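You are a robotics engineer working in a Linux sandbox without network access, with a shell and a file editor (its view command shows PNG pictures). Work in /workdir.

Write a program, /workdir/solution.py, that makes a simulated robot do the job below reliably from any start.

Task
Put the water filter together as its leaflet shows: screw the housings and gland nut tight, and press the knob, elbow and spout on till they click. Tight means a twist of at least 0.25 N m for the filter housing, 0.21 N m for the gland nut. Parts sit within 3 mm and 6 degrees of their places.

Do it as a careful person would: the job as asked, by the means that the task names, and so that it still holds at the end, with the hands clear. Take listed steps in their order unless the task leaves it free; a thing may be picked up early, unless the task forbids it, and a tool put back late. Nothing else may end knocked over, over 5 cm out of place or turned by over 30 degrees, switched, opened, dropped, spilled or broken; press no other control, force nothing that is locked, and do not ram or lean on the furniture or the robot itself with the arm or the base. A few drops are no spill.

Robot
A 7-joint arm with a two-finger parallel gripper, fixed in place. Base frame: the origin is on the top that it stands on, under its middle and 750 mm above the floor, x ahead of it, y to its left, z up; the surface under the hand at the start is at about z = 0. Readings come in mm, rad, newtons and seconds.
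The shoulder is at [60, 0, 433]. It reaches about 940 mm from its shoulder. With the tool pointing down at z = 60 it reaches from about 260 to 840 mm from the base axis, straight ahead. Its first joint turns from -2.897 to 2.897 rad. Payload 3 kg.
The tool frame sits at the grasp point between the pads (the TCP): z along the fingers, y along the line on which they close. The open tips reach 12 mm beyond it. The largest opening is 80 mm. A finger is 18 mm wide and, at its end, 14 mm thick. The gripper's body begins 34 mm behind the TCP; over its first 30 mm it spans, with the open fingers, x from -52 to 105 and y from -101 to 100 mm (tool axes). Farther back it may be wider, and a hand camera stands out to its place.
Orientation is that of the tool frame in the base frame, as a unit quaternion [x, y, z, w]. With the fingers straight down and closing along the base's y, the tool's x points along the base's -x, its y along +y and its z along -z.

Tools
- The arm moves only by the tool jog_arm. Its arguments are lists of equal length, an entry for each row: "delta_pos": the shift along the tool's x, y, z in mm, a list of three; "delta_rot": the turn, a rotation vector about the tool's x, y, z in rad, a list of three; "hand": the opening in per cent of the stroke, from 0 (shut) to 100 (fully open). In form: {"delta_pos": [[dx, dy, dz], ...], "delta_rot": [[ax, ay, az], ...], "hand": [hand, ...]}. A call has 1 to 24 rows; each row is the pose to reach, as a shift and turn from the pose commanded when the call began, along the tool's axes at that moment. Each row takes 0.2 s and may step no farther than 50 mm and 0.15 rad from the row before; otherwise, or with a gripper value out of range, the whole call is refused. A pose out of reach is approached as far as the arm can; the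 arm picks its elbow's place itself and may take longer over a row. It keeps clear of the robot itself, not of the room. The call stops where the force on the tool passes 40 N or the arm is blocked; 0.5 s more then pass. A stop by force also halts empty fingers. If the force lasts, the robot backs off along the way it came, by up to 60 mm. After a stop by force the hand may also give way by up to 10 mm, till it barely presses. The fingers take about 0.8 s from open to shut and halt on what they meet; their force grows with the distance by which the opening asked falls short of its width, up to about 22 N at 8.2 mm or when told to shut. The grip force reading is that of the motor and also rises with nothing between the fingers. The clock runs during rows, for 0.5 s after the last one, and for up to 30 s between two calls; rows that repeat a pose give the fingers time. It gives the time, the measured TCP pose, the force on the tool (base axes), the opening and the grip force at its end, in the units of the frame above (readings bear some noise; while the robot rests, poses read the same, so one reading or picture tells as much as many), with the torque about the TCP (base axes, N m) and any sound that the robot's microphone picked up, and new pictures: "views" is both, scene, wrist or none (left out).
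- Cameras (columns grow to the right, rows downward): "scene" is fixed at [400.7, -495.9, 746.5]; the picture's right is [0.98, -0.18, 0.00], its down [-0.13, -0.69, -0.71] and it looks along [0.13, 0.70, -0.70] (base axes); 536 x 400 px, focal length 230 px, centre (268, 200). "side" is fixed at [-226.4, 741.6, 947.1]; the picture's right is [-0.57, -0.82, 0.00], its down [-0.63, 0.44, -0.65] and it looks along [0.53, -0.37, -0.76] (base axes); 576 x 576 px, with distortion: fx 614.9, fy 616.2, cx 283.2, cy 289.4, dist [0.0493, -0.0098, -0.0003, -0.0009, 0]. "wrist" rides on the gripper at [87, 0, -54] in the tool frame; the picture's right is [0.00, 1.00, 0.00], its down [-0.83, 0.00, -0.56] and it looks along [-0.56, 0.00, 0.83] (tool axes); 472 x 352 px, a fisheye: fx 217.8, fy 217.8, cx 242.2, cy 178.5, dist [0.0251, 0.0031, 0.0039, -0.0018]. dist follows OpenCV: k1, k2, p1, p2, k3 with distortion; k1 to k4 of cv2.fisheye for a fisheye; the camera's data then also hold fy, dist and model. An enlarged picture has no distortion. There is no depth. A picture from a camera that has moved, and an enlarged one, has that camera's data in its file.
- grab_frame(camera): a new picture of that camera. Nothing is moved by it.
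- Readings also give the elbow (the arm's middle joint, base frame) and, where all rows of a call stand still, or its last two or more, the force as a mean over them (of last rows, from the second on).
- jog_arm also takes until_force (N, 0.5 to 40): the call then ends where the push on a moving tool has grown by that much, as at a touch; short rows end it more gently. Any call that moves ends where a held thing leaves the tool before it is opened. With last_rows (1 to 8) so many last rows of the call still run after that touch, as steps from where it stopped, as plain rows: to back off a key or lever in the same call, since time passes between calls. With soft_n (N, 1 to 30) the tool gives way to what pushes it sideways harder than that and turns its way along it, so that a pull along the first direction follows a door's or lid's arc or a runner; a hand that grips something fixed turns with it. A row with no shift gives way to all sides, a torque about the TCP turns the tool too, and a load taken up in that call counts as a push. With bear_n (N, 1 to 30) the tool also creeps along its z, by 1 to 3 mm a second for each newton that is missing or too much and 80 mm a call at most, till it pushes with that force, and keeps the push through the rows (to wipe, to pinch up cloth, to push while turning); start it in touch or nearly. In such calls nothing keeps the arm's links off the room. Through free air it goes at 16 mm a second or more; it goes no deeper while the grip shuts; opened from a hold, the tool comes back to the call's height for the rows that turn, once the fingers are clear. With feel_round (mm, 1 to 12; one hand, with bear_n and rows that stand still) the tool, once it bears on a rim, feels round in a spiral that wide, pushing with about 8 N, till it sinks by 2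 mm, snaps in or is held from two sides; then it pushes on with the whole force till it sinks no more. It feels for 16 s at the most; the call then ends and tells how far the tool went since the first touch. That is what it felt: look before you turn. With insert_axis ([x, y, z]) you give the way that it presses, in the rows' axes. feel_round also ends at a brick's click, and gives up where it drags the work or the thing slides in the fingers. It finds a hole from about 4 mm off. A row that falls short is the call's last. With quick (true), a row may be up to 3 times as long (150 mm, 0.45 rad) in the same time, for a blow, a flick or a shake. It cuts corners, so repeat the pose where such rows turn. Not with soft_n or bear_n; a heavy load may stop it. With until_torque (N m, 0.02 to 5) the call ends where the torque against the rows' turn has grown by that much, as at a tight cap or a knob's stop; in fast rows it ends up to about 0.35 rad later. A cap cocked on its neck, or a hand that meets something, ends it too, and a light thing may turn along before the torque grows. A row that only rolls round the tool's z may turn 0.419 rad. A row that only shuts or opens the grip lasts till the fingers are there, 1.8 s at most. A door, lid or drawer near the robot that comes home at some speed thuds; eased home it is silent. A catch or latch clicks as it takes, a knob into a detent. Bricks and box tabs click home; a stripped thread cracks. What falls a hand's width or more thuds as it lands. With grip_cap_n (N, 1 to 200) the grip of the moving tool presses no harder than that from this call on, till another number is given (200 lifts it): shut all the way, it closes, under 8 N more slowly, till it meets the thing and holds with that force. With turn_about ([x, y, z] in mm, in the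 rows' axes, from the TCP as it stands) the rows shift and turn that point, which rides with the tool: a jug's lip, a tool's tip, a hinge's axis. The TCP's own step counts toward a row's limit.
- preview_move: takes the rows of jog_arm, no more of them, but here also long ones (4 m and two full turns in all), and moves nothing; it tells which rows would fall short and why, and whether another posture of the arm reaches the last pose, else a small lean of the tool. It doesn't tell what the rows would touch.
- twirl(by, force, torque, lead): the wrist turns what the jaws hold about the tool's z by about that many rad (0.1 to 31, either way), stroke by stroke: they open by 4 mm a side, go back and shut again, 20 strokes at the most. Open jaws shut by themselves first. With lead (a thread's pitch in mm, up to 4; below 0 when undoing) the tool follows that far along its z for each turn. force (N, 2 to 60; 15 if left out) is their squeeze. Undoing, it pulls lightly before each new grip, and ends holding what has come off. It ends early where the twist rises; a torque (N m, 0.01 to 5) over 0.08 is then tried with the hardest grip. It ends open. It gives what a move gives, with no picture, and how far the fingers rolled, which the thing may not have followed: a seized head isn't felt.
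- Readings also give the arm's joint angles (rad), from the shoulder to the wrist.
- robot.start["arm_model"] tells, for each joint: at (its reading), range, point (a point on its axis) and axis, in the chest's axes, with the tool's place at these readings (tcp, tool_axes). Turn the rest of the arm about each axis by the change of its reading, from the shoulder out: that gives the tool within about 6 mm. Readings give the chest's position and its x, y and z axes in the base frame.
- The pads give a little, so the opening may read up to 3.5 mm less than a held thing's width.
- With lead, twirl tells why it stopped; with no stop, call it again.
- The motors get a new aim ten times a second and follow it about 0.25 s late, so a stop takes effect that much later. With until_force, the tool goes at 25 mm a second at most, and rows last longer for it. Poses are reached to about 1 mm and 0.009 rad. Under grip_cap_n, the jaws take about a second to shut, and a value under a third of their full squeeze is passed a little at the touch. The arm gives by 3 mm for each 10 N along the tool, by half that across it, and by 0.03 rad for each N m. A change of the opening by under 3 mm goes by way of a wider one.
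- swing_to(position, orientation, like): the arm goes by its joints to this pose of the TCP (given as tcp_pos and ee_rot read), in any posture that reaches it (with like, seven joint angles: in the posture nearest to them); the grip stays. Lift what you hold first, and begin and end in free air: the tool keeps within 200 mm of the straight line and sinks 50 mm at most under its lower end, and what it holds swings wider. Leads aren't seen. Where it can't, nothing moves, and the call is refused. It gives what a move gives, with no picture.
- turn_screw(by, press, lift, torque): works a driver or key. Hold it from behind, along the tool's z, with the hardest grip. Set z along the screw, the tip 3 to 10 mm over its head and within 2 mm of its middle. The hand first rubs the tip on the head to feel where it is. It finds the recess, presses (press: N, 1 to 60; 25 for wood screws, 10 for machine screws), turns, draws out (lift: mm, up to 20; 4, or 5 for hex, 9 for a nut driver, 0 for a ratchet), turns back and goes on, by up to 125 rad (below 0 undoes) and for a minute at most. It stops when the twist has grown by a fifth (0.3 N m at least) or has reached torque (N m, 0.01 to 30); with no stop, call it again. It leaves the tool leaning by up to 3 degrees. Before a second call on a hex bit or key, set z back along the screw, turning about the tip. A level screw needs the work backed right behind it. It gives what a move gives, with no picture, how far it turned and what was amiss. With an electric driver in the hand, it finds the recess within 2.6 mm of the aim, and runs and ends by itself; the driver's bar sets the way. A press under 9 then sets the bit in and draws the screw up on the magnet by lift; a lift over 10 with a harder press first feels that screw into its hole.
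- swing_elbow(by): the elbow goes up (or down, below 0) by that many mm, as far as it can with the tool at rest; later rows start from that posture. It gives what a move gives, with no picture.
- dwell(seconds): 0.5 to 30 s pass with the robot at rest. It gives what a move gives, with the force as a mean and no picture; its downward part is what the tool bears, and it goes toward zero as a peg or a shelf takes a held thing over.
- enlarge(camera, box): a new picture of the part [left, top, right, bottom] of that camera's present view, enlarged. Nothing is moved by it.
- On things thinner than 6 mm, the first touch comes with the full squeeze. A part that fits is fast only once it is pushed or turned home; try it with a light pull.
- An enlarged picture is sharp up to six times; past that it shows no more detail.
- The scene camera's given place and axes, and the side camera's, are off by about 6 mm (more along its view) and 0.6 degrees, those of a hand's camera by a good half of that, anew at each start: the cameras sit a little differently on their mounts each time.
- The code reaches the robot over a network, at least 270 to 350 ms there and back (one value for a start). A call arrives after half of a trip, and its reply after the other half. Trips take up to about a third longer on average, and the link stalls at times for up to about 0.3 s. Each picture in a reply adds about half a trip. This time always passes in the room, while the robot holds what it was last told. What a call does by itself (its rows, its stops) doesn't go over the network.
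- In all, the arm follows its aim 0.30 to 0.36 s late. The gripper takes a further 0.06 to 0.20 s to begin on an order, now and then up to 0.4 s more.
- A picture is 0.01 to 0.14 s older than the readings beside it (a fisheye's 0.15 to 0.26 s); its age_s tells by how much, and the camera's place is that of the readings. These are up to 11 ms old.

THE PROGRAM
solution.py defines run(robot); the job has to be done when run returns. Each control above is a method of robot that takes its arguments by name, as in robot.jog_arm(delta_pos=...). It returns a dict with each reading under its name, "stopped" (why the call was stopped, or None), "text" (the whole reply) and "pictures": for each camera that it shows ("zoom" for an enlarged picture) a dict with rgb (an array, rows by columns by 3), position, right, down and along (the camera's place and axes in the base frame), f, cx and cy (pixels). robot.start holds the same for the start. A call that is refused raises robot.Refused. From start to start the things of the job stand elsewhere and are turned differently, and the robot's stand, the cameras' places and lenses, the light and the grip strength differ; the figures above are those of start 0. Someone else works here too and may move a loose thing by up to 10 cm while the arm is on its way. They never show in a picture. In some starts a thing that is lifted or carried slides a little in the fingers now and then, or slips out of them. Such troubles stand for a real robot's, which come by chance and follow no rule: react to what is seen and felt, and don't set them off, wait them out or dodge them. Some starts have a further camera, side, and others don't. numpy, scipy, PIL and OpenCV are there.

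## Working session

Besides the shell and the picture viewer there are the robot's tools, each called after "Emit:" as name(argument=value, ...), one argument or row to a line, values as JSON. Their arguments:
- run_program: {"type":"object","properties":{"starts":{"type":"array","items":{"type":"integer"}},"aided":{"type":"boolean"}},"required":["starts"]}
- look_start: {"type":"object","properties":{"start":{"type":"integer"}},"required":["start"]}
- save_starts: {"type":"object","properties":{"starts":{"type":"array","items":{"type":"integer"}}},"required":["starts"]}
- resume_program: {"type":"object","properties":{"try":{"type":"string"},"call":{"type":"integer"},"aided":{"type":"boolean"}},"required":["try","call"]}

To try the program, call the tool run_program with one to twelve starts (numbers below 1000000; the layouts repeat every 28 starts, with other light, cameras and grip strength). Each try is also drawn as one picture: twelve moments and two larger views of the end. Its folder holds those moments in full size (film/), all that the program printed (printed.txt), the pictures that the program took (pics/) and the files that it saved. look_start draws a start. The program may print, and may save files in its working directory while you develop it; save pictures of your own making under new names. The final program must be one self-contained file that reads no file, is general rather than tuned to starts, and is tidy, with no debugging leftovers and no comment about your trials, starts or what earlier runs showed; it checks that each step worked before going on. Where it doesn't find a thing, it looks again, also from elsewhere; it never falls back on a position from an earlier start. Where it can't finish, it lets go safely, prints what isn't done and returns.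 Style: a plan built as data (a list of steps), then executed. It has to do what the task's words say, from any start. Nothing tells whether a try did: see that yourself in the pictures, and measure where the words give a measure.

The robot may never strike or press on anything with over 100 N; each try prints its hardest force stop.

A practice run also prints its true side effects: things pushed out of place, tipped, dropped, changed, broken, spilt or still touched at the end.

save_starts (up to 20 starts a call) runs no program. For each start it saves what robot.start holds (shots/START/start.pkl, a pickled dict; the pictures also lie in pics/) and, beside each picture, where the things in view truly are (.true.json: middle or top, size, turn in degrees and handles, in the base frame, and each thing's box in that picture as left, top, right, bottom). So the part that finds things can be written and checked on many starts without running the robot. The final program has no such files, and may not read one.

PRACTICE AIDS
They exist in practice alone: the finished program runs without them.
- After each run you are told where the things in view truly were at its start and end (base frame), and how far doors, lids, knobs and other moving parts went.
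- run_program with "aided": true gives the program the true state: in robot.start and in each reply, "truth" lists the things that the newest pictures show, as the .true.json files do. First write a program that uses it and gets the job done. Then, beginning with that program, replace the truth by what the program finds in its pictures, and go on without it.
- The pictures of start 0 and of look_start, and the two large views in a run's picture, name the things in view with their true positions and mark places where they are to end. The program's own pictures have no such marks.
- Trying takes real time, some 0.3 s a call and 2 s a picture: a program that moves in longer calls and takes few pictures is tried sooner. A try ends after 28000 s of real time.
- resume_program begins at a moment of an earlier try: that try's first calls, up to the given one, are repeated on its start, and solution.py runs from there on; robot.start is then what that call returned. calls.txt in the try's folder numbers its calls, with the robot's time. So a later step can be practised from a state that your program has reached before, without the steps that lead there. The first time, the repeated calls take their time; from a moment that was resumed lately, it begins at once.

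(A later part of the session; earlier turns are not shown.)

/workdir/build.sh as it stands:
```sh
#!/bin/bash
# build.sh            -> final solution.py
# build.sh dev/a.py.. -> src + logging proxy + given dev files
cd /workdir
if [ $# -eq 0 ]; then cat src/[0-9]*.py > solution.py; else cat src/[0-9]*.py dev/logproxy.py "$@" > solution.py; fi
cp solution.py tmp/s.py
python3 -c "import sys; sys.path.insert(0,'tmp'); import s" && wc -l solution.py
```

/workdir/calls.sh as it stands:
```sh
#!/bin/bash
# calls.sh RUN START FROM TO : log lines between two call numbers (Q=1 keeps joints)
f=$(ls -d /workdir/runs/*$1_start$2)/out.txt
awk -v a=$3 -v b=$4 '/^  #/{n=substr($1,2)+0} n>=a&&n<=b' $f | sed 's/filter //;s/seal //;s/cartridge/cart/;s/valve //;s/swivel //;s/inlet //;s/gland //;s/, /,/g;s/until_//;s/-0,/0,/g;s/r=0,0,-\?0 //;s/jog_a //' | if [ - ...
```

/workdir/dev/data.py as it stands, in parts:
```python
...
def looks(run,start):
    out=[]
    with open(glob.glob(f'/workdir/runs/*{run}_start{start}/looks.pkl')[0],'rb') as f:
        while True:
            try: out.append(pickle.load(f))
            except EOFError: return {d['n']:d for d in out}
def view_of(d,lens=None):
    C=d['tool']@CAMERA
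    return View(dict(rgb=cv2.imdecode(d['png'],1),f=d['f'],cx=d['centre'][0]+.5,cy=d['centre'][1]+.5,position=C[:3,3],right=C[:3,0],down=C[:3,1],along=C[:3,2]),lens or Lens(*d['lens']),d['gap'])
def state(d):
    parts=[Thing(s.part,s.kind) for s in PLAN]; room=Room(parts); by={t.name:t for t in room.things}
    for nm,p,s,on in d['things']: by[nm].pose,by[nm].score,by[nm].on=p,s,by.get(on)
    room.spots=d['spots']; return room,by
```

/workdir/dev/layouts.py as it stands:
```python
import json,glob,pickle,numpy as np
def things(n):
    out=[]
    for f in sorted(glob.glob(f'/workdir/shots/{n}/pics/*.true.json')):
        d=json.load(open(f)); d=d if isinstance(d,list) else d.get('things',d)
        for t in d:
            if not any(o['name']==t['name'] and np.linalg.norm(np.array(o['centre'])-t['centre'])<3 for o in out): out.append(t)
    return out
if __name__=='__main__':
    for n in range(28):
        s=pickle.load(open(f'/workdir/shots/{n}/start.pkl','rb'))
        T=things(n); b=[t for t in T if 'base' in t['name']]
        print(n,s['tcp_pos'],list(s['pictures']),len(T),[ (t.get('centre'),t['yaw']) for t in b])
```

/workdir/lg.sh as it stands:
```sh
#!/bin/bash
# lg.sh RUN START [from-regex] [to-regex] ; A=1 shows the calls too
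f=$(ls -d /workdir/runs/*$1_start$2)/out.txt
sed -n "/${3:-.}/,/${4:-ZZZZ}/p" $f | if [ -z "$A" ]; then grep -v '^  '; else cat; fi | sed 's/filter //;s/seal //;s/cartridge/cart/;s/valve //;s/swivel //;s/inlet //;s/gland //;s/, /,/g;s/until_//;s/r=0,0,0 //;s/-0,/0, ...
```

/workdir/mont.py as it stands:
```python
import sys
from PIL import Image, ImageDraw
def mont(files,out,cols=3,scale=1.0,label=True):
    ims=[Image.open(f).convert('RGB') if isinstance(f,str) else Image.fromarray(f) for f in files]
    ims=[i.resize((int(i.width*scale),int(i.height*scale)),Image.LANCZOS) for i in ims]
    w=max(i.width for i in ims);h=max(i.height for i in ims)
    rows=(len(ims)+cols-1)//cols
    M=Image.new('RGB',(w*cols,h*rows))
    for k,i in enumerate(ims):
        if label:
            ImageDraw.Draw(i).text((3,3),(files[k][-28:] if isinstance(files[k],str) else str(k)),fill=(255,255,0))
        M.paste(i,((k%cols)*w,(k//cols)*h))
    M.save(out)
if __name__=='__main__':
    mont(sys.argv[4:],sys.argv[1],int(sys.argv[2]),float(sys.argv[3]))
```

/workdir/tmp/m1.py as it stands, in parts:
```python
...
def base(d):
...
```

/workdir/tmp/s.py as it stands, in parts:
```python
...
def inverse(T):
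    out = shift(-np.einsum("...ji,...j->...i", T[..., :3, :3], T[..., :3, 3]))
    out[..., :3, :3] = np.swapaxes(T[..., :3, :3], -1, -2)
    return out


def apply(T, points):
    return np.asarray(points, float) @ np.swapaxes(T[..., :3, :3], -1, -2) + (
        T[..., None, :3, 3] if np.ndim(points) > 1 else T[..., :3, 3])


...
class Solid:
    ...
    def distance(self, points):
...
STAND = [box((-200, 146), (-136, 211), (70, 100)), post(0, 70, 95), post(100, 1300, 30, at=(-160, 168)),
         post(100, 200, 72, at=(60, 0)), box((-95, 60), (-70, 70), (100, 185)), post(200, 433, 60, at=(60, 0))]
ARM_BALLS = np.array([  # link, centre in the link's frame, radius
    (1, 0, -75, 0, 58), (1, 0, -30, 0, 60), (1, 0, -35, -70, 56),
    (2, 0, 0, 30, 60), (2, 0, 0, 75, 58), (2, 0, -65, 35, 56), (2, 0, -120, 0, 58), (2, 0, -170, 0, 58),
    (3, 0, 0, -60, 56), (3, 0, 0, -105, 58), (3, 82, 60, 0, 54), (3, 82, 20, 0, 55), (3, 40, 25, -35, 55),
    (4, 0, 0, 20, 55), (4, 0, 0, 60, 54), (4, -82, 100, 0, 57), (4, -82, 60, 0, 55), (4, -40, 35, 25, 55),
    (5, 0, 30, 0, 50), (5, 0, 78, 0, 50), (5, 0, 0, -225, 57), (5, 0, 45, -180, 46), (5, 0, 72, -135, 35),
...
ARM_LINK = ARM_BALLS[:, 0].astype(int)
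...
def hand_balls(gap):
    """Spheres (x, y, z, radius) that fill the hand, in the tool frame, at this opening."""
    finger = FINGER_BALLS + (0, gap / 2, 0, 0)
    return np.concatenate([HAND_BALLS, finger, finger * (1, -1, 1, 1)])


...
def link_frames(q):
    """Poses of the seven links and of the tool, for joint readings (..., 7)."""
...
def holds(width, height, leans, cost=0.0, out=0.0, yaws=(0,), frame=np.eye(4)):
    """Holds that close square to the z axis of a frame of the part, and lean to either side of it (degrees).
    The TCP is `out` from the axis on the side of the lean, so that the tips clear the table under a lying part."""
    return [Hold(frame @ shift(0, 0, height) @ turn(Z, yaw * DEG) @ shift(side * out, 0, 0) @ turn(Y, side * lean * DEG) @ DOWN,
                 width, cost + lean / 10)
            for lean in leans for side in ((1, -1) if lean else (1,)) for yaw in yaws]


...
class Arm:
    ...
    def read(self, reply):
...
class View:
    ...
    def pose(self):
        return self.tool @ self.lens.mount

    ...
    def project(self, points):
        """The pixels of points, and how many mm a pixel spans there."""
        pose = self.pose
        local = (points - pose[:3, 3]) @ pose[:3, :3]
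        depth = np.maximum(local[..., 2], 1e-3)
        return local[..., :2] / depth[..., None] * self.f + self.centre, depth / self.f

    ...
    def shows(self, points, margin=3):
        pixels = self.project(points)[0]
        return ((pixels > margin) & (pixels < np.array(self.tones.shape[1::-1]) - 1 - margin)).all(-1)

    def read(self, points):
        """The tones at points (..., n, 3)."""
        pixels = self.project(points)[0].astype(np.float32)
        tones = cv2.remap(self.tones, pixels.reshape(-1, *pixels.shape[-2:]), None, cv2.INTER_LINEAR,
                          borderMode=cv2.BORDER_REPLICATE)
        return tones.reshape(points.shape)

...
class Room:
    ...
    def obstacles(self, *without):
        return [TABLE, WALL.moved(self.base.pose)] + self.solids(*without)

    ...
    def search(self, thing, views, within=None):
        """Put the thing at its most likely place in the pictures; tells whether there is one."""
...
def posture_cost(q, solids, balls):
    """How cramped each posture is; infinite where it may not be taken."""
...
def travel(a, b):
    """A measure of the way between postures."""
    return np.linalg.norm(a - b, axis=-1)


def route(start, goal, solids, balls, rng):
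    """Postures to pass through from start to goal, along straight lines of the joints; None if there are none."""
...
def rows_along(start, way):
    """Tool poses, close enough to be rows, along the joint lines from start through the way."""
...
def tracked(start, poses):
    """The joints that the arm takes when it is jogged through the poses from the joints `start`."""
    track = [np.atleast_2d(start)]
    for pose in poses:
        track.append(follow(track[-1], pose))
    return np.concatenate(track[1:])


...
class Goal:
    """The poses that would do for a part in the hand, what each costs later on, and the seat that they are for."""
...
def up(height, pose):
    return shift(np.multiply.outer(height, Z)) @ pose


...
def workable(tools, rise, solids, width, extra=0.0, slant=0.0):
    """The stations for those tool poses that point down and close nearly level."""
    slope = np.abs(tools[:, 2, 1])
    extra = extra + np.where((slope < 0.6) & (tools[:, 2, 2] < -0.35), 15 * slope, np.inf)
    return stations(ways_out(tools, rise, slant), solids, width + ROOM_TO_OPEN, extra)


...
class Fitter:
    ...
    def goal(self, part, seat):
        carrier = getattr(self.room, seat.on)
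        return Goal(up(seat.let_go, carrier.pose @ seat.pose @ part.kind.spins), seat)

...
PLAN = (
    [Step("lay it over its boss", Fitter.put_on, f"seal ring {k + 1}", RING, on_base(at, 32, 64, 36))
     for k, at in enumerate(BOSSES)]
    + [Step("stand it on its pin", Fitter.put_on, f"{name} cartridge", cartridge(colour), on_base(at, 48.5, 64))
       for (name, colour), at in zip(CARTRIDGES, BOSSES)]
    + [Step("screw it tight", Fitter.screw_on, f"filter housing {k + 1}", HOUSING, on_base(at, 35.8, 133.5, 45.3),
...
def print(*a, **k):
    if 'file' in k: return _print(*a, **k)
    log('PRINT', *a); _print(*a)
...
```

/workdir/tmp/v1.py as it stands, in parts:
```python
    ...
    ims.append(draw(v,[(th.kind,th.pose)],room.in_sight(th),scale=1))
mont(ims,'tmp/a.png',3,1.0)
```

```bash
cd /workdir && cat src/20_kinematics.py; W=200 ./calls.sh 031 10 187 204 | grep -v MOVED
```

```text
# ---------------------------------------------------------------- the robot's shape and joints

SHOULDER = np.array([60.0, 0.0, 433.0])
LINKS = [(0, 0, 0), (0, 0, -1), (0, 316, 1), (82.5, 0, 1), (-82.5, 384, -1), (0, 0, 1), (88, 0, 1)]
LOW = np.array([-2.862, -1.728, -2.862, 0.105, -2.862, -0.576, -3.648])
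HIGH = np.array([2.862, 1.728, 2.862, 3.037, 2.862, 3.124, 2.077])
WRIST_TO_TCP = 207.0
STROKE = 80.0
DOWN = turn(Y, math.pi)
CAMERA = shift(87, 0, -53.6) @ turn(Y, -34.17 * DEG) @ turn(Z, math.pi / 2)

STAND = [box((-200, 146), (-136, 211), (70, 100)), post(0, 70, 95), post(100, 1300, 30, at=(-160, 168)),
         post(100, 200, 72, at=(60, 0)), box((-95, 60), (-70, 70), (100, 185)), post(200, 433, 60, at=(60, 0))]

ARM_BALLS = np.array([  # link, centre in the link's frame, radius
    (1, 0, -75, 0, 58), (1, 0, -30, 0, 60), (1, 0, -35, -70, 56),
    (2, 0, 0, 30, 60), (2, 0, 0, 75, 58), (2, 0, -65, 35, 56), (2, 0, -120, 0, 58), (2, 0, -170, 0, 58),
    (3, 0, 0, -60, 56), (3, 0, 0, -105, 58), (3, 82, 60, 0, 54), (3, 82, 20, 0, 55), (3, 40, 25, -35, 55),
    (4, 0, 0, 20, 55), (4, 0, 0, 60, 54), (4, -82, 100, 0, 57), (4, -82, 60, 0, 55), (4, -40, 35, 25, 55),
    (5, 0, 30, 0, 50), (5, 0, 78, 0, 50), (5, 0, 0, -225, 57), (5, 0, 45, -180, 46), (5, 0, 72, -135, 35),
    (5, 0, 85, -95, 33), (5, 0, 92, -55, 35),
    (6, 0, 0, 5, 50), (6, 88, 35, 0, 46), (6, 88, 0, 0, 46), (6, 88, -22, 0, 45), (6, 45, 10, 5, 47)], float)
ARM_LINK = ARM_BALLS[:, 0].astype(int)

HAND_BALLS = np.array(
    [(0, y, -54, 20) for y in np.linspace(-81, 81, 9)]
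    + [(0, y, z, 24) for y in np.linspace(-76, 78, 7) for z in (-72, -90)]
    + [(x, y, -40, 6) for y in np.linspace(-92, 92, 13) for x in (-14, 14)]
    + [(-41, y, z, 12) for y in (-4, 4) for z in (-58, -70)]
    + [(-50, y, z, 3) for y in (-13, 13) for z in (-49, -64, -79)]
    + [(93, 0, -66, 15), (42, 0, -89, 9), (57, 0, -83, 9), (72, 0, -76, 9)]
    + [(x, y, z, 2) for x, z in ((76, -62), (97, -51), (109, -70), (91, -81)) for y in (-11, 11)]
    + [(0, 0, -138, 46), (-14, -64, -131, 24), (14, -64, -131, 24), (0, 90, -115, 15)]
    + [(33 * math.cos(a), 33 * math.sin(a), -121, 12) for a in np.arange(8) * math.tau / 8], float)
FINGER_BALLS = np.array(
    [(x, y, z, 2) for x in (-7, 7) for y in (2, 12) for z in (-4, 9.7)] + [(0, 7, 3, 7), (0, 2, 9.7, 2), (0, 12, 9.7, 2)]
    + [(x, 12.5, -15, 6.5) for x in (-4, 4)] + [(x, 18, -28, 7.5) for x in (-4, 4)], float)


def hand_balls(gap):
    """Spheres (x, y, z, radius) that fill the hand, in the tool frame, at this opening."""
    finger = FINGER_BALLS + (0, gap / 2, 0, 0)
    return np.concatenate([HAND_BALLS, finger, finger * (1, -1, 1, 1)])


def hand_solids(gap):
    """What of the hand can stand in its camera's way, in the tool frame."""
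    finger = [box((-10, 10), (gap / 2, gap / 2 + 15), (-10, 12.5)), box((-12, 12), (gap / 2 + 3, gap / 2 + 26), (-36, -8))]
    return [box((-24, 24), (-102, 102), (-100, -33))] + finger + [solid.moved(turn(Z, math.pi)) for solid in finger]


def spin(angle):
    c, s = np.cos(angle), np.sin(angle)
    R = np.zeros(np.shape(angle) + (3, 3))
    R[..., 0, 0], R[..., 0, 1], R[..., 1, 0], R[..., 1, 1], R[..., 2, 2] = c, -s, s, c, 1
    return R


def link_frames(q):
    """Poses of the seven links and of the tool, for joint readings (..., 7)."""
    angles = np.asarray(q, float) * (1, 1, 1, -1, 1, -1, 1) + (0, 0, 0, 0, 0, math.pi, 0)
    T, frames = shift(SHOULDER), []
    for i, (a, d, quarter) in enumerate(LINKS):
        joint = shift(np.zeros(angles.shape[:-1] + (3,)) + (a, 0, d))
        joint[..., :3, :3] = spin(angles[..., i])
        T = T @ LINK_TWIST[quarter] @ joint
        frames.append(T)
    return np.stack(frames + [T @ FLANGE], -3)


LINK_TWIST = {quarter: turn(X, quarter * math.pi / 2) for quarter in (-1, 0, 1)}
FLANGE = shift(0, 0, WRIST_TO_TCP) @ turn(Z, math.pi)


def postures(T, count=48):
    """All joint settings that reach the tool poses T (n, 4, 4), and the index of the pose for each."""
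    q7 = np.linspace(LOW[6] + 0.06, HIGH[6] - 0.06, count) + np.zeros((len(T), 1))
    tip = LINK_TWIST[1][:3, :3]
    R7 = (T[:, :3, :3] * (-1, -1, 1))[:, None]
    R6 = R7 @ spin(-q7) @ tip.T
    wrist = T[:, None, :3, 3] - WRIST_TO_TCP * R7[..., 2] - 88 * R6[..., 0]
    back = np.einsum("...ji,...j->...i", R6, SHOULDER - wrist)
    upper, fore = math.hypot(316, 82.5), math.hypot(384, 82.5)
    cos4 = (upper ** 2 + fore ** 2 - (back ** 2).sum(-1)) / (2 * upper * fore)
    q4 = math.pi + math.atan2(82.5, 316) + math.atan2(82.5, 384) - np.arccos(np.clip(cos4, -1, 1))
    vx = 82.5 - 82.5 * np.cos(q4) + 316 * np.sin(q4)
    vy = -384 - 82.5 * np.sin(q4) - 316 * np.cos(q4)
    sin5 = back[..., 2] / vx
    solvable = (np.abs(cos4) < 1) & (np.abs(sin5) < 1)
    index = np.nonzero(solvable)[0]
    R6, back, q4, q7, vx, vy, sin5 = (a[solvable] for a in (R6, back, q4, q7, vx, vy, sin5))
    found = []
    for q5 in (np.arcsin(sin5), wrap(math.pi - np.arcsin(sin5))):
        bend = np.arctan2(vy, vx * np.cos(q5)) - np.arctan2(back[:, 1], back[:, 0])
        R3 = R6 @ spin(-bend) @ tip.T @ spin(-q5) @ tip @ spin(q4) @ tip.T
        q1, q2 = np.arctan2(R3[:, 1, 2], R3[:, 0, 2]), np.arccos(np.clip(R3[:, 2, 2], -1, 1))
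        q3, q6 = np.arctan2(R3[:, 2, 1], -R3[:, 2, 0]), wrap(math.pi - bend - 1.3) + 1.3
        found.append(np.stack([q1, q2, q3, q4, q5, q6, q7], -1))
        found.append(np.stack([wrap(q1 + math.pi), -q2, wrap(q3 + math.pi), q4, q5, q6, q7], -1))
    q, index = np.concatenate(found), np.tile(index, 4)
    allowed = (joint_room(q) > 0) & (np.abs(q[:, 2]) < 1.8)
    return q[allowed], index[allowed]


def joint_room(q):
    return np.minimum(q - LOW, HIGH - q).min(-1)


def follow(q, target):
    """The least change of the joints q (n, 7) that takes the tool to a nearby pose; NaN if none does."""
    q, lost = np.nan_to_num(q), np.isnan(q).any(-1)
    for _ in range(4):
        frames = link_frames(q)
        tool, axes = frames[:, 7], frames[:, :7, :3, 2] * np.array([1, 1, 1, -1, 1, -1, 1])[:, None]
        J = np.concatenate([np.cross(axes, tool[:, None, :3, 3] - frames[:, :7, :3, 3]) / 300, axes], -1)
        twist = np.cross(tool[:, :3, :3], target[..., :3, :3], axis=-2).sum(-1) / 2
        error = np.concatenate([(target[..., :3, 3] - tool[:, :3, 3]) / 300, twist], -1)
        q += (J @ np.linalg.solve(np.swapaxes(J, 1, 2) @ J + 1e-4 * np.eye(6), error[..., None]))[..., 0]
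    q[lost | (np.abs(error).max(-1) > 0.003)] = np.nan
    return q


def arm_gaps(q, solids, balls):
    """For joints q (n, 7): the arm's gaps to the solids, and the gap of arm and hand to the robot itself."""
    frames = link_frames(q)
    links = frames[:, ARM_LINK - 1]
    centres = np.einsum("nkij,kj->nki", links[..., :3, :3], ARM_BALLS[:, 1:4]) + links[..., :3, 3]
    radii = ARM_BALLS[:, 4]
    moving, near, far = ARM_LINK >= 3, ARM_LINK <= 2, ARM_LINK >= 5
    outer = np.concatenate([centres[:, far], apply(frames[:, 7], balls[:, :3])], 1)
    outer_radii = np.concatenate([radii[far], balls[:, 3]])
    own = np.minimum(clearance(centres[:, moving], radii[moving], STAND), clearance(outer, outer_radii, STAND[2:]))
    for k in np.flatnonzero(near):
        apart = np.linalg.norm(outer - centres[:, k, None], axis=-1) - outer_radii - radii[k]
        own = np.minimum(own, apart.min(-1))
    return gaps(centres[:, moving], radii[moving], solids), own
  #187 swing  > t372 p 301.2,-74,214.7 F 0.1,-0.3,-0.1 M -0.01,-0.02,0 g 64.0  
  #188 n=14 d=0,0,65.5 h=63.6 force=5 > t376 p 300.5,-74.5,149 F -0.6,0,0.1 M 0,0.02,0.01 g 64.0  
  #189 n=5 d=0,0,0 h=0.0 > t378 p 300.7,-74.4,149.2 F 0.6,-0.3,0 M 0,0,-0.05 g 53.9  
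  #190 n=22 d=0,0,1.4 r=0,0,1.6 h=0.0 torque=0.35 > t384 p 300.6,-74.5,148.1 F 0.9,-3.2,-2.6 M -0.14,0.63,0.06 g 53.9  
  #191 n=1 d=0,0,0 h=63.6 > t385 p 301.1,-74.3,148.4 F 0.1,0.6,0.7 M -0.02,-0.03,-0.03 g 63.7  
LOCA #192 base s0.52 by [0.1 0.8] 0.04 riders [1.1,0.8,0.0] [1.1,0.8,0.0] [1.2,0.8,0.0]
  #193 n=17 d=0.8,-0.2,-0.6 r=0,0,-1.601 h=0.0 > t391 p 301,-73.8,148.3 F -0.5,-4,-5.9 M 0.09,-0.04,-0.09 g 53.7  
  #194 n=22 d=0,0,1.3 r=0,0,1.6 h=0.0 torque=0.35 > t397 p 300.5,-73.3,147 F -0.9,-3.3,-5.1 M -0.09,0.51,0.08 g 53.7  
  #195 n=1 d=0,0,-0 h=63.6 > t399 p 300.6,-73.3,146.7 F -0.3,-0.2,-0.1 M 0.02,-0.02,0 g 64.2  
LOCA #196 base s0.51 by [0.2 1.1] 0.31 riders [-0.1,1.3,0.0] [0.2,0.9,0.0] [0.6,0.6,0.0]
  #197 n=17 d=1.4,-0.6,-0.6 r=0,0,-1.605 h=0.0 > t405 p 300.9,-72.9,148.1 F -1.4,0.7,8.7 M 0.01,0.38,0.13 g 54.3  
  #198 n=22 d=0,0,1.4 r=0,0,1.6 h=0.0 torque=0.35 > t410 p 300.1,-72.5,146.5 F -7.6,-3.3,26.1 M 0.07,-0.49,0.01 g 54.3  
  #199 n=1 d=0,0,0 h=63.6 > t413 p 299.9,-72.6,146.2 F 0.3,0.2,0 M 0.03,0.02,-0.02 g 63.1  
LOCA #200 base s0.51 by [-0.1  0.6] 0.13 riders [0.6,1.0,0.0] [1.1,0.5,0.0] [0.6,1.1,0.0]
  #201 n=17 d=0.6,-0.5,-0.6 r=0,0,-1.602 h=0.0 > t419 p 299.8,-72,146.6 F -1.5,-6.2,0.2 M -0.6,0.27,0.16 g 54.1  
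  #202 n=22 d=0,0,1.4 r=0,0,1.6 h=0.0 torque=0.35 > t424 p 300.6,-71.7,145.7 F 2.4,1.5,11.5 M 0.35,-0.05,-0.06 g 54.1  
  #203 n=18 d=0,0,-0.6 r=0,0,-1.6 h=0.0 > t431 p 300,-71.5,146.3 F -1.4,-4.7,-0.3 M -0.27,0.12,0.06 g 54.1  
  #204 n=22 d=0,0,1.3 r=0,0,1.6 h=0.0 torque=0.35 > t436 p 301,-71.1,145.1 F -0.7,-5.6,-0.4 M -0.09,0.58,0.07 g 54.1  
```

```bash
cd /workdir && grep -h "out of reach" runs/029_*/out.txt runs/031_*/out.txt | sed 's/.*> t[0-9]* //;s/ F .* g / g /;s/approached as far as the arm can//' | cut -c1-220 | awk '!s[substr($0,1,6)]++' | head -20; grep -c REFUSED runs/031_*/out.txt; grep -h REFUSED runs/031_*/out.txt | cut -c1-250 | head; grep -h "swing.*\(passed\|blocked\|stopped\)" runs/031_*/out.txt | cut -c1-300 | head -5; cat tmp/t7.py
```

```text
p 84.7,-147.2,109.5 g 68.0  ["out of reach, : row 3 (row 3: the arm would meet the robot's body; short by 4.0 mm and 0.017 rad)"]
p 263.9,163.1,231.7 g 54.4  ['out of reach, : row 1 (row 1: joint 1, 5 at its end (1 is at the shoulder); short by 0.0 mm and 0.0 rad)', 'the tool went since the first touch: [-1.5, 0.1, -13.0]']
p 260.1,160,226.8 g 53.7  ['out of reach, : row 1 (row 1: joint 1, 5 at its end (1 is at the shoulder); short by 0.0 mm and 0.0 rad)', 'the tool went since the first touch: [-3.4, -2.7, -5.0]']
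p 266.7,163.4,222 g 53.6 row 1: it sank and bears again, or is held from two sides; the commanded pose is now the measured one ['out of reach, : row 1 (row 1: joint 1, 5 at its end (1 is at the shoulder); short by 0.0 mm
p 262,159.8,218.2 g 53.6 row 1: it sank and bears again, or is held from two sides; the commanded pose is now the measured one ['out of reach, : row 1 (row 1: joint 1, 5 at its end (1 is at the shoulder); short by 0.0 mm
p 261.8,159.1,272.2 g 67.3  ['out of reach, : row 3 (row 3: joint 1, 6 at its end (1 is at the shoulder); short by 11.0 mm and 0.0 rad)']
p 220.7,111.9,144.7 g 67.3 q -0.08,0.36,0.24,2.74,-2.67,-0.26,-2.75  ["out of reach, : row 8 (row 8: the arm would meet the robot's body; short by 5.0 mm and 0.0 rad)"]
p 219.8,111.8,145.2 g 67.3 q -0.08,0.35,0.23,2.75,-2.64,-0.25,-2.8  ["out of reach, : row 8 (row 8: the arm would meet the robot's body; short by 4.0 mm and 0.0 rad)"]
p 218.9,112.2,146.9 g 68.0 q -0.07,0.35,0.24,2.75,-2.67,-0.26,-2.75  ["out of reach, : row 7 (row 7: the arm would meet the robot's body; short by 3.0 mm and 0.0 rad)"]
p 190.9,140,164.9 g 68.1 q 0.01,0.29,0.34,2.77,-2.71,-0.3,-2.46  ["out of reach, : row 17 (row 17: the arm would meet the robot's body; short by 5.0 mm and 0.035 rad)"]
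p 212.6,127.7,146.2 g 67.2 q -0.02,0.34,0.24,2.76,-2.59,-0.24,-2.78  ["out of reach, : row 8 (row 8: the arm would meet the robot's body; short by 5.0 mm and 0.0 rad)"]
p 211.9,127,150 g 67.2 q 0.02,0.32,0.18,2.78,-2.53,-0.26,-2.85  ["out of reach, : row 7 (row 7: the arm would meet the robot's body; short by 5.0 mm and 0.0 rad)"]
p 212,127,147.6 g 67.2 q 0,0.33,0.2,2.77,-2.54,-0.25,-2.84  ["out of reach, : row 8 (row 8: the arm would meet the robot's body; short by 6.0 mm and 0.0 rad)"]
runs/031_start0/out.txt:0
runs/031_start10/out.txt:1
runs/031_start12/out.txt:0
runs/031_start16/out.txt:0
runs/031_start24/out.txt:1
runs/031_start3/out.txt:0
runs/031_start4/out.txt:0
runs/031_start9/out.txt:0
  #454 swing_to {'position': [181.91, 125.09, 172.42]} REFUSED it found no way there; nothing moved
  #431 jog_arm {'n': 11, 'd': [-2.2, -5.0, -4.7], 'r': [0.003, 0.007, 0.026], 'h': 0.0, 'until_torque': 0.35} REFUSED row 1 steps farther than a row can; nothing moved
# offline feasibility: plan every step on true poses
import sys; sys.path.insert(0,'/workdir/dev')
from data import *
BASES={0:(265,260,-90),1:(290,215,0),3:(410,-215,180),8:(265,110,-90),12:(265,360,-90),24:(265,-40,-90),11:(266,-110,-135),16:(441,67,-135)}
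for n in (2,7,10,13,15,20,21,27): BASES[n]=(230,-145,-135)
for n in (4,5,6,18,22,25): BASES[n]=(301,-74,-135)
for n in (23,26): BASES[n]=(230,-145,-135)
for n in (9,14,17,19): BASES[n]=(265,60,-90)
def room_of(n):
    parts=[Thing(s.part,s.kind) for s in PLAN]
    f=Fitter.__new__(Fitter); f.room=room=Room(parts); f.arm=type('A',(),{})(); f.arm.joints=np.array([0,*LOOKOUTS[0]])
    fs=sorted(glob.glob(f'/workdir/runs/*_start{n}/room.pkl')); seen=None
    if fs: seen={nm:p for nm,p,_ in pickle.load(open(fs[-1],'rb'))['things']}
    elif n<12: seen=dict(pickle.load(open(f'/workdir/tmp/room{n}.pkl','rb'))[1])
    T=things(n); b=[t for t in T if 'base' in t['name']]
    x,y,a=BASES.get(n) or (*b[0]['centre'][:2],b[0]['yaw']); room.base.pose=shift(x,y,0)@turn(Z,a*DEG)
    R=[t for t in T if 'ring' in t['name']]; c=np.mean([t['centre'] for t in R],0); room.board.pose=shift(c[0],c[1],0)@turn(Z,R[0]['yaw']*DEG)@shift(0,82,0)
    l=[t for t in T if 'leaf' in t['name']]; room.leaflet.pose=shift(*l[0]['centre'][:2],0)@turn(Z,l[0]['yaw']*DEG) if l else room.base.pose@shift(0,280,0)
    for p in parts:
        t=[t for t in T if p.name.rstrip(' 123') in t['name']][0]; T.remove(t); c=np.array(t['centre'])
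        if 'spout' in p.name: p.pose=room.board.pose@HOLDERS[SPOUT][0]; continue
        key=p.name.split()[-1]
        if t['tilt'] and abs(c[2]%10-8)>.6 and 'knob' not in key and seen and seen.get(key) is not None and np.linalg.norm(apply(seen[key],p.kind.middle)-c)<8: p.pose=seen[key]; continue
        Rm=turn(Z,t['yaw']*DEG)@turn(X,90*DEG if t['tilt']>60 else 0); p.pose=shift(c)@Rm@shift(-p.kind.middle)
        if t['tilt'] and abs(t['tilt']-90)>4: p.pose=up(3,p.pose)
    room.spots=[p.middle*(1,1,0) for p in parts if abs(p.pose[2,3])<3]
    return f,parts
import os; ONLY=os.environ.get('ONLY')
def lean(h): return round(math.degrees(math.asin(np.linalg.norm(h.tool[:2,2]))))
if __name__=='__main__':
  for n in map(int,sys.argv[1:]):
    f,parts=room_of(n); line=f'{n}: '; t0=time.time()
    for step,p in zip(PLAN,parts):
        if ONLY and ONLY not in p.name:
            if 'spout' not in p.name: p.pose=f.room.base.pose@step.seat.pose
            continue
        line+=p.name.replace(' cartridge','').rstrip(' 123').split()[-1][:3]
        for _ in range(4):
            try: ch=f.prepare(p,step.seat); goal=ch.goal
            except Trouble: line+=' FAIL'; break
            line+=f' {ch.cost:.0f}'+(f'/{lean(ch.hold)}' if lean(ch.hold) else '')
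            pl=workable(goal.poses@ch.hold.tool,goal.rise,f.room.obstacles(p),ch.hold.width,goal.extra)[0]; f.arm.joints=pl.joints[-1]; p.pose=goal.poses[pl.index]; line+=f'w{ch.hold.width:.0f}'*('elb' in p.name)
            if goal.seat is step.seat: break
            line+='>'
        p.pose=f.room.base.pose@step.seat.pose
        if 'thread' in step.options:
            s=choose_strokes(step.options['thread'],p.pose,f.room.obstacles(p),f.arm.joints); line+=f' [{s[2]}/{lean(s[0])} {s[1].cost:.0f}]' if s else ' [FAIL]'
        line+=' '
    print(line,f'{time.time()-t0:.0f}s',flush=True)
```

```bash
cd /workdir && ./build.sh >/dev/null && cat > tmp/t11.py <<'E'
import sys,re; sys.path.insert(0,'dev')
from data import *
def pairs(q,gap):
    fr=link_frames(q); L=fr[ARM_LINK-1]; c=np.einsum('kij,kj->ki',L[:,:3,:3],ARM_BALLS[:,1:4])+L[:,:3,3]; r=ARM_BALLS[:,4]
    hb=hand_balls(gap); C=np.concatenate([c,apply(fr[7],hb[:,:3])]); R=np.concatenate([r,hb[:,3]]); K=np.concatenate([ARM_LINK,np.full(len(hb),8)])
    out=[]
    for k in (3,4,5,6,8):
        for j,s in enumerate(STAND):
            d=s.distance(C[K==k])-R[K==k]; out.append((round(d.min()),f'L{k}.{d.argmin()}-S{j}'))
        for j in (1,2,3):
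            if k-j>=3:
                d=np.linalg.norm(C[K==k][:,None]-C[K==j],axis=-1)-R[K==k][:,None]-R[K==j]; out.append((round(d.min()),f'L{k}.{d.min(1).argmin()}-L{j}'))
    return sorted(out)
if __name__=='__main__':
  seen=set()
  for f in sorted(glob.glob('runs/*/out.txt')):
    for l in open(f):
        m=re.search(r' g ([\d.]+) q ([-\d.,]+)',l)
        if m and "robot's body" in l:
            q=np.array(eval(m[2])); key=tuple((q*5).round())
            if key not in seen: seen.add(key); print(f[5:16],q,pairs(q,float(m[1]))[:4])
  best={}
  for f in sorted(glob.glob('runs/03[1-9]*/out.txt')):
    for l in open(f):
        m=re.search(r' g ([\d.]+) q ([-\d.,]+)',l)
        if m and 'jog' in l and 'out of reach' not in l and 'n=1 ' not in l:
            q=np.array(eval(m[2]))
            if q[3]>2.5 or np.linalg.norm(link_frames(q)[7,:2,3])<330:
              for d,n in pairs(q,float(m[1]))[:3]:
                n=re.sub(r'\.\d+','',n)
                if d<best.get(n,(60,))[0]: best[n]=(d,f[5:16],q)
  for n,v in sorted(best.items()): print(n,v)
E
python3 tmp/t11.py
```

```text
031_start10 [-0.08  0.36  0.24  2.74 -2.67 -0.26 -2.75] [(29, 'L8.24-S3'), (43, 'L8.24-S5'), (51, 'L8.105-S0'), (92, 'L8.24-S4')]
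031_start10 [-0.01  0.34  0.14  2.77 -2.53 -0.26 -2.93] [(29, 'L8.24-S3'), (42, 'L8.24-S5'), (51, 'L8.105-S0'), (91, 'L8.24-S4')]
031_start10 [ 0.01  0.29  0.34  2.77 -2.71 -0.3  -2.46] [(25, 'L8.24-S3'), (34, 'L8.0-S5'), (56, 'L8.101-S0'), (68, 'L8.24-S4')]
031_start4/ [ 0.05  0.34  0.14  2.78 -2.48 -0.25 -2.91] [(29, 'L8.24-S3'), (42, 'L8.24-S5'), (45, 'L8.105-S0'), (83, 'L8.24-S4')]
L5-L1 (43, '031_start3/', array([-0.09,  0.61, -0.89,  2.79, -1.96, -0.28,  1.04]))
L5-L2 (31, '031_start4/', array([-1.61,  0.1 ,  1.44,  2.96, -0.53,  0.21, -3.05]))
L5-S3 (27, '031_start12', array([-1.62,  0.98,  0.64,  2.82, -2.81,  0.67, -1.43]))
L5-S5 (37, '031_start24', array([-0.93,  0.46,  0.7 ,  2.92, -2.  ,  0.32, -1.93]))
L6-L2 (19, '031_start12', array([-1.76,  0.7 ,  0.88,  2.95, -2.65,  0.5 , -1.41]))
L6-S3 (52, '031_start12', array([-0.79,  0.7 ,  0.21,  2.74, -2.68,  0.32, -0.7 ]))
L6-S5 (44, '031_start12', array([-1.62,  0.98,  0.64,  2.82, -2.81,  0.67, -1.43]))
L8-L1 (49, '031_start24', array([ 0.61,  0.16, -0.89,  2.82, -2.64, -0.26, -2.68]))
L8-L2 (52, '031_start4/', array([-1.16, -0.16,  0.51,  2.78, -2.44, -0.53, -1.86]))
L8-S0 (3, '031_start12', array([ 0.51,  0.55,  0.16,  2.7 ,  1.95,  0.58, -0.2 ]))
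L8-S3 (28, '031_start3/', array([-0.39,  0.8 , -0.51,  2.76,  1.34,  0.64, -0.9 ]))
L8-S4 (27, '031_start3/', array([-0.68,  0.85, -0.54,  2.76,  1.33,  0.61, -1.04]))
L8-S5 (33, '031_start10', array([ 0.02,  0.19,  0.35,  2.79, -2.7 , -0.39, -2.44]))
```

```bash
cd /workdir && cat > tmp/t12.py <<'E'
# why does a carry fail? state taken from the last look before the grip
import sys,re; sys.path.insert(0,'dev')
from data import *
run,start,n=sys.argv[1],int(sys.argv[2]),int(sys.argv[3])
L=looks(run,start); d=L[n]; room,by=state(d); step=[s for s in PLAN if s.part==d['step']][0]; part=by[step.part]
txt=open(glob.glob(f'runs/*{run}_start{start}/out.txt')[0]).read().split('\n')
l=[x for x in txt if x.startswith(f'  #{n+3} ')][0]; q=np.array(eval(re.search(r' q ([-\d.,]+)',l)[1])); print(l[:200])
grip=inverse(part.pose)@d['pose']; solids=room.obstacles(part); w=part.kind.holds[0].width
balls=np.concatenate([hand_balls(w),np.column_stack([apply(inverse(grip),part.kind.balls[:,:3]),part.kind.balls[:,3]])])
poses=up(step.seat.let_go,room.base.pose@step.seat.pose@part.kind.spins); goal=Goal(poses,step.seat)
places=workable(poses@grip,goal.rise,solids,w); rng=np.random.default_rng(0)
for st in sorted(places,key=lambda s:s.cost+1.5*travel(s.joints[-1],q))[:24:3]:
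    way=route(q,st.joints[-1],solids,balls,rng)
    if way is None: print('no route',st.joints[-1]); continue
    rows=rows_along(q,way); tr=tracked(q,np.concatenate([rows,st.poses[::-1]])); c=posture_cost(tr,solids,balls[::3]); bad=np.flatnonzero(~np.isfinite(c))
    print(f'{st.cost:.0f}',st.joints[-1],len(way),len(rows),'ok' if not len(bad) else f'bad at {bad[0]} {tr[bad[0]]}',tr[-1])
E
python3 tmp/t12.py 031 9 239; ./lg.sh 031 3 'STEP seal ring 2' 'STEP seal ring 3' | grep -v "CONF\|SIGHT\|LOCA"; ./lg.sh 031 4 'STEP white' 'STEP black' | grep -v "SIGHT\|LOCA"
```

```text
  #242 jog_a n=4 d=12.9,0,-48.3 r=-0,0,-0 h=0.0 > t566 p 30.6,403.4,178.8 F -0.5,-0.3,0.2 M 0.03,-0.04,-0.03 g 54.2 q 1.17,0.24,0.21,2.67,-1.38,-0.05,-2.14  
3 [ 0.18 -0.1  -0.21  2.82 -2.66 -0.53 -2.25] 2 24 bad at 27 [-0.    0.25 -0.27  3.04 -1.55 -0.3  -3.66] [-0.    0.25 -0.27  3.04 -1.55 -0.3  -3.66]
4 [-0.57 -0.16  0.46  2.88 -2.47 -0.55 -2.34] 2 21 bad at 24 [ 0.11  0.23 -0.35  3.14 -1.2  -0.36 -3.83] [ 0.11  0.23 -0.35  3.14 -1.2  -0.36 -3.83]
7 [ 2.39  0.5  -1.91  2.8  -2.72 -0.52  1.08] 3 35 bad at 29 [ 0.73 -0.53 -0.3   3.04 -1.22  0.61 -0.82] [ 0.56  0.01 -0.33  3.06 -1.63  0.25 -0.28]
9 [ 2.51  0.54 -2.09  2.88 -2.61 -0.46  0.57] 3 32 bad at 11 [nan nan nan nan nan nan nan] [nan nan nan nan nan nan nan]
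10 [-1.71  0.57  2.1   2.9   2.55 -0.48 -0.49] 3 70 bad at 42 [-0.1  -0.12  0.62  3.02 -0.12 -0.2   0.4 ] [nan nan nan nan nan nan nan]
12 [-1.66  0.55  2.01  2.86  2.62 -0.5  -0.77] 2 62 bad at 46 [-2.07  0.16  2.41  3.02  0.14 -0.13  0.3 ] [nan nan nan nan nan nan nan]
STEP ring 2 #65 t119 cpu 23
PREP ring 2 at (172.1,-163.9,18.0 y-180 t0.0) err [0.1,0.1,0.0] tilt 0 cost 12 lean 15 w55 to base cpu 0
GRIP ring 2 True gap 53.9 of 55 force 20.6
PRINT ring 2: the seal ring 2 could not be carried to its place
SRCH #90 ring 2 True s0.89 (171.6,-163.4,18.0 y-180 t0.0) err [-0.4,0.6,-0.0] tilt 0 views 2 cpu 0.1
PREP ring 2 at (171.6,-163.4,18.0 y-180 t0.0) err [-0.4,0.6,-0.0] tilt 0 cost 12 lean 15 w55 to base cpu 0
GRIP ring 2 True gap 54.2 of 55 force 20.5
PRINT ring 2: the seal ring 2 could not be carried to its place
SRCH #114 ring 2 True s0.89 (171.5,-163.4,18.0 y-180 t0.0) err [-0.5,-0.4,-0.0] tilt 0 views 2 cpu 0.1
PREP ring 2 at (171.5,-163.4,18.0 y-180 t0.0) err [-0.5,-0.4,-0.0] tilt 0 cost 12 lean 15 w55 to base cpu 0
GRIP ring 2 True gap 54.5 of 55 force 20.8
LOWER ring 2 True dz -0.7 err [-0.7,0.3,-0.7] tilt 1
STEP ring 3 #134 t261 cpu 32
STEP white cart #109 t212 cpu 27
PREP white cart at (523.5,-15.9,0.0 y0 t0.0) err [-0.5,0.1,-0.5] tilt 0 cost 6 lean 0 w33.6 to base cpu 0
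CONF #113 white cart True s1.00 moved 0.9 (523.9,-16.8,0.0 y100 t0.0) err [-0.1,-0.8,-0.5] tilt 0
CONF #116 white cart True s1.00 moved 0.4 (523.6,-16.6,0.0 y100 t0.0) err [-0.4,-0.6,-0.5] tilt 0
GRIP white cart True gap 32.5 of 33.6 force 26.5
PRINT white cart: the white cartridge could not be carried to its place
LOWER white cart True dz 0.5 err [-0.6,-2.5,0.0] tilt 2
PREP white cart at (524.0,-17.3,0.0 y90 t0.0) err [-1.0,-3.3,-0.5] tilt 0 cost 5 lean 0 w33.6 to base cpu 0
CONF #132 white cart True s1.00 moved 1.8 (524.4,-15.6,0.0 y100 t0.0) err [-0.6,-1.6,-0.5] tilt 0
CONF #135 white cart True s1.00 moved 0.6 (524.1,-15.0,-0.0 y100 t0.0) err [-0.9,-1.0,-0.5] tilt 0
GRIP white cart True gap 32.7 of 33.6 force 26.7
LOWER white cart True dz 2.3 err [1.7,-0.6,2.3] tilt 1
CONF #147 white cart True s1.00 moved 0.4 (371.8,-4.6,48.5 y-135 t0.0) err [0.8,-0.6,-0.0] tilt 0
STEP black cart #147 t285 cpu 31
```

```bash
cd /workdir && ONLY=nut python3 tmp/t7.py 0; ./lg.sh 031 0 'STEP valve sp' 'END' | head -14; cat tmp/t8.py | head -40
```

```text
0: nut 19/42 [0.45/36 9]  1s
STEP spindle #360 t916 cpu 34
SRCH #369 spindle True s0.84 (166.7,-245.8,-0.0 y0 t0.0) err [-1.3,-0.8,-0.0] tilt 0 views 2 cpu 0.1
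PREP spindle at (166.7,-245.8,-0.0 y0 t0.0) err [-1.3,-0.8,-0.0] tilt 0 cost 8 lean 0 w7 to base cpu 0
CONF #373 spindle True s1.00 moved 0.7 (166.9,-245.1,-0.0 y120 t0.0) err [-1.1,-0.1,-0.0] tilt 0
CONF #376 spindle True s1.00 moved 0.2 (166.8,-244.9,-0.0 y120 t0.0) err [-1.2,0.1,-0.0] tilt 0
GRIP spindle True gap 6.1 of 7 force 22.1
LOCA #382 base s0.27 by [0.3 0. ] -0.18 riders [-0.0,-1.3,0.0] [0.0,0.7,0.0] [0.0,-0.3,0.0]
SIGHT #382 spindle foot moved [-2.5 -0.4  0.7] turned [ 0.  -1.3  0. ] err [-2.8,-1.2,-0.9] tilt 0 (before err [-0.9,-0.5,-0.1] tilt 0) base moved [0.3 0. ] goal (238.1,119.7,32.0 y-150 t0.0
LOWER spindle True dz -0.5 err [-2.7,-1.6,-0.5] tilt 2
LOCA #389 base s0.30 by [-0.1  0.1] 0.06 riders [-0.3,-1.2,0.0] [-0.1,0.8,0.0] [-0.0,-0.2,0.0]
CONF #389 spindle True s1.00 moved 0.7 (238.8,119.9,32.0 y-90 t0.0) err [-0.2,-0.1,0.0] tilt 0
STEP nut #389 t976 cpu 36
SRCH #398 nut True s0.58 (455.4,473.4,0.0 y0 t0.0) err [365.4,616.4,0.0] tilt 0 views 2 cpu 0.1
PRINT nut: the hand cannot get at the gland nut
import sys; sys.path.insert(0,'/workdir/tmp'); sys.path.insert(0,'/workdir/dev')
from t7 import *
def upto(n,name):
    f,parts=room_of(n)
    for step,p in zip(PLAN,parts):
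        if name in p.name: return f,step,p
        p.pose=f.room.base.pose@step.seat.pose
if __name__=='__main__':
  for n in map(int,sys.argv[2:]):
    f,step,p=upto(n,sys.argv[1]); solids=f.room.obstacles(p); goal=f.goal(p,step.seat)
    names=['table','wall']+[t.name for t in f.room.things if t is not p for _ in t.solids()]+['plate','ped']
    t=[t for t in things(n) if sys.argv[1] in t['name']][0]
    print(n,p.pose[:3].round(2).tolist(), t['centre'],t['tilt'])
    for h in p.kind.holds:
        tools=p.pose@p.kind.spins@h.tool
        ok=(tools[:,2,2]<-.35)&(abs(tools[:,2,1])<.6)
        if not ok.any(): continue
        tools=tools[ok]
        a=workable(tools,LIFT,solids,h.width); b=hand_balls(h.width+13); nb=len(HAND_BALLS); c=apply(tools,b[:,:3])
        g1=gaps(c[:,:nb],b[:nb,3],solids+STAND[:2]); g2=gaps(c[:,nb:],b[nb:,3],solids+STAND[:2]); k=np.argmax(np.minimum(g1.min(-1)-3,g2.min(-1)))
        if g1[k].min()<-8 and not a: continue
        print('  ',lean(h),h.tool[:3,3].round(1),'z',tools[k,2,2].round(2),'body',g1[k].min().round(1),(names+['-'])[g1[k].argmin()],'tips',g2[k].min().round(1),(names+['-'])[g2[k].argmin()],f'{a[0].cost:.1f}' if a else '-')
```

```bash
cd /workdir && ./lg.sh 031 0 'SRCH' 'STEP' | head -20 | cut -c1-130; ./lg.sh 031 0 'STEP gland' 'END' | cut -c1-130;  cat > tmp/v2.py <<'E'
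import sys; sys.path.insert(0,'dev')
from data import *
run,start=sys.argv[1],int(sys.argv[2]); L=looks(run,start); P=np.array(eval(sys.argv[3]),float); ims=[]
for n,d in L.items():
    if int(sys.argv[4])<=n<=int(sys.argv[5]):
        v=view_of(d)
        if v.shows(P):
            im=v.rgb.copy(); u=v.project(P)[0].astype(int); cv2.circle(im,tuple(map(int,u)),22,(255,0,255),1); cv2.putText(im,str(n),(20,30),0,1,(255,255,0),2); ims.append(im)
mont(ims[:6],'tmp/a.png',3,1.0,False)
E
python3 tmp/v2.py 031 0 "(90,-143,10)" 0 45; cp tmp/a.png tmp/b.png; python3 tmp/v2.py 031 0 "(455,473,10)" 389 400
```

```text
SRCH #32 base True s0.57 (261.5,263.4,0.0 y-90 t0.0) ? views 20 cpu 3.3
SRCH #50 board True s0.75 (349.1,-110.2,0.0 y-103 t0.0) ? views 20 cpu 1.5
SRCH #50 ring 1 True s0.89 (269.0,-91.9,18.0 y-103 t0.0) err [-1.0,-0.9,0.0] tilt 0 views 20 cpu 0.3
SRCH #50 ring 2 True s0.87 (251.1,-170.1,18.0 y-103 t0.0) err [-0.9,-1.1,0.0] tilt 0 views 20 cpu 0.2
SRCH #50 ring 3 True s0.87 (286.9,-13.9,18.0 y-103 t0.0) err [-0.1,-0.9,0.0] tilt 0 views 20 cpu 0.1
SRCH #50 white cart True s0.78 (63.0,453.0,0.0 y-0 t0.0) err [-1.0,0.0,-0.5] tilt 0 views 20 cpu 1.5
SRCH #50 black cart True s0.75 (326.2,597.7,0.0 y-0 t0.0) err [0.2,-0.3,-0.5] tilt 0 views 20 cpu 1.5
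SRCH #50 orange cart True s0.83 (381.8,427.2,0.0 y0 t0.0) err [-0.2,0.2,-0.5] tilt 0 views 20 cpu 1.6
SRCH #50 housing 1 True s0.70 (353.2,683.3,0.0 y-0 t0.0) err [0.2,0.3,0.0] tilt 0 views 20 cpu 1.9
SRCH #50 housing 2 True s0.64 (347.3,517.6,0.0 y-0 t0.0) err [0.3,-0.4,0.0] tilt 0 views 20 cpu 2.1
SRCH #50 housing 3 True s0.62 (237.0,677.7,0.0 y-0 t0.0) err [-0.0,0.7,0.0] tilt 0 views 20 cpu 2.1
SRCH #50 spindle True s0.83 (166.4,-246.2,0.0 y0 t0.0) err [-1.6,-1.2,0.0] tilt 0 views 20 cpu 0.7
SRCH #50 nut True s0.64 (455.4,471.9,-0.0 y0 t0.0) err [365.4,614.9,-0.0] tilt 0 views 20 cpu 0.9
SRCH #50 knob True s0.57 (381.9,-188.1,24.0 y-32 t90.0) err [0.1,-0.7,4.0] tilt 0 views 20 cpu 0.4
SRCH #50 elbow True s0.76 (396.2,-50.7,18.0 y142 t90.0) err [-0.9,-1.2,0.0] tilt 90 views 20 cpu 1.0
SRCH #50 spout True s0.77 (413.5,-200.9,10.0 y77 t0.0) err [-0.1,-0.4,0.0] tilt 1 views 20 cpu 0.1
STEP ring 1 #50 t77 cpu 22
SRCH #369 spindle True s0.84 (166.7,-245.8,-0.0 y0 t0.0) err [-1.3,-0.8,-0.0] tilt 0 views 2 cpu 0.1
PREP spindle at (166.7,-245.8,-0.0 y0 t0.0) err [-1.3,-0.8,-0.0] tilt 0 cost 8 lean 0 w7 to base cpu 0
CONF #373 spindle True s1.00 moved 0.7 (166.9,-245.1,-0.0 y120 t0.0) err [-1.1,-0.1,-0.0] tilt 0
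STEP nut #389 t976 cpu 36
SRCH #398 nut True s0.58 (455.4,473.4,0.0 y0 t0.0) err [365.4,616.4,0.0] tilt 0 views 2 cpu 0.1
PRINT nut: the hand cannot get at the gland nut
SRCH #407 nut True s0.62 (455.9,474.3,-0.0 y0 t0.0) err [365.9,617.3,-0.0] tilt 0 views 2 cpu 0.1
PRINT nut: the hand cannot get at the gland nut
SRCH #416 nut True s0.62 (455.9,473.9,-0.0 y0 t0.0) err [365.9,616.9,-0.0] tilt 0 views 2 cpu 0.1
PRINT nut: the hand cannot get at the gland nut
SRCH #425 nut True s0.61 (455.9,474.1,-0.0 y0 t0.0) err [365.9,617.1,-0.0] tilt 0 views 2 cpu 0.1
PRINT nut: the hand cannot get at the gland nut
PRINT Stopped: the hand cannot get at the nut
PRINT Not done: nut,screw it tight
PRINT Not done: knob,press it on
PRINT Not done: elbow,press it in
PRINT Not done: spout,press it in
END t1030 cpu 38
```

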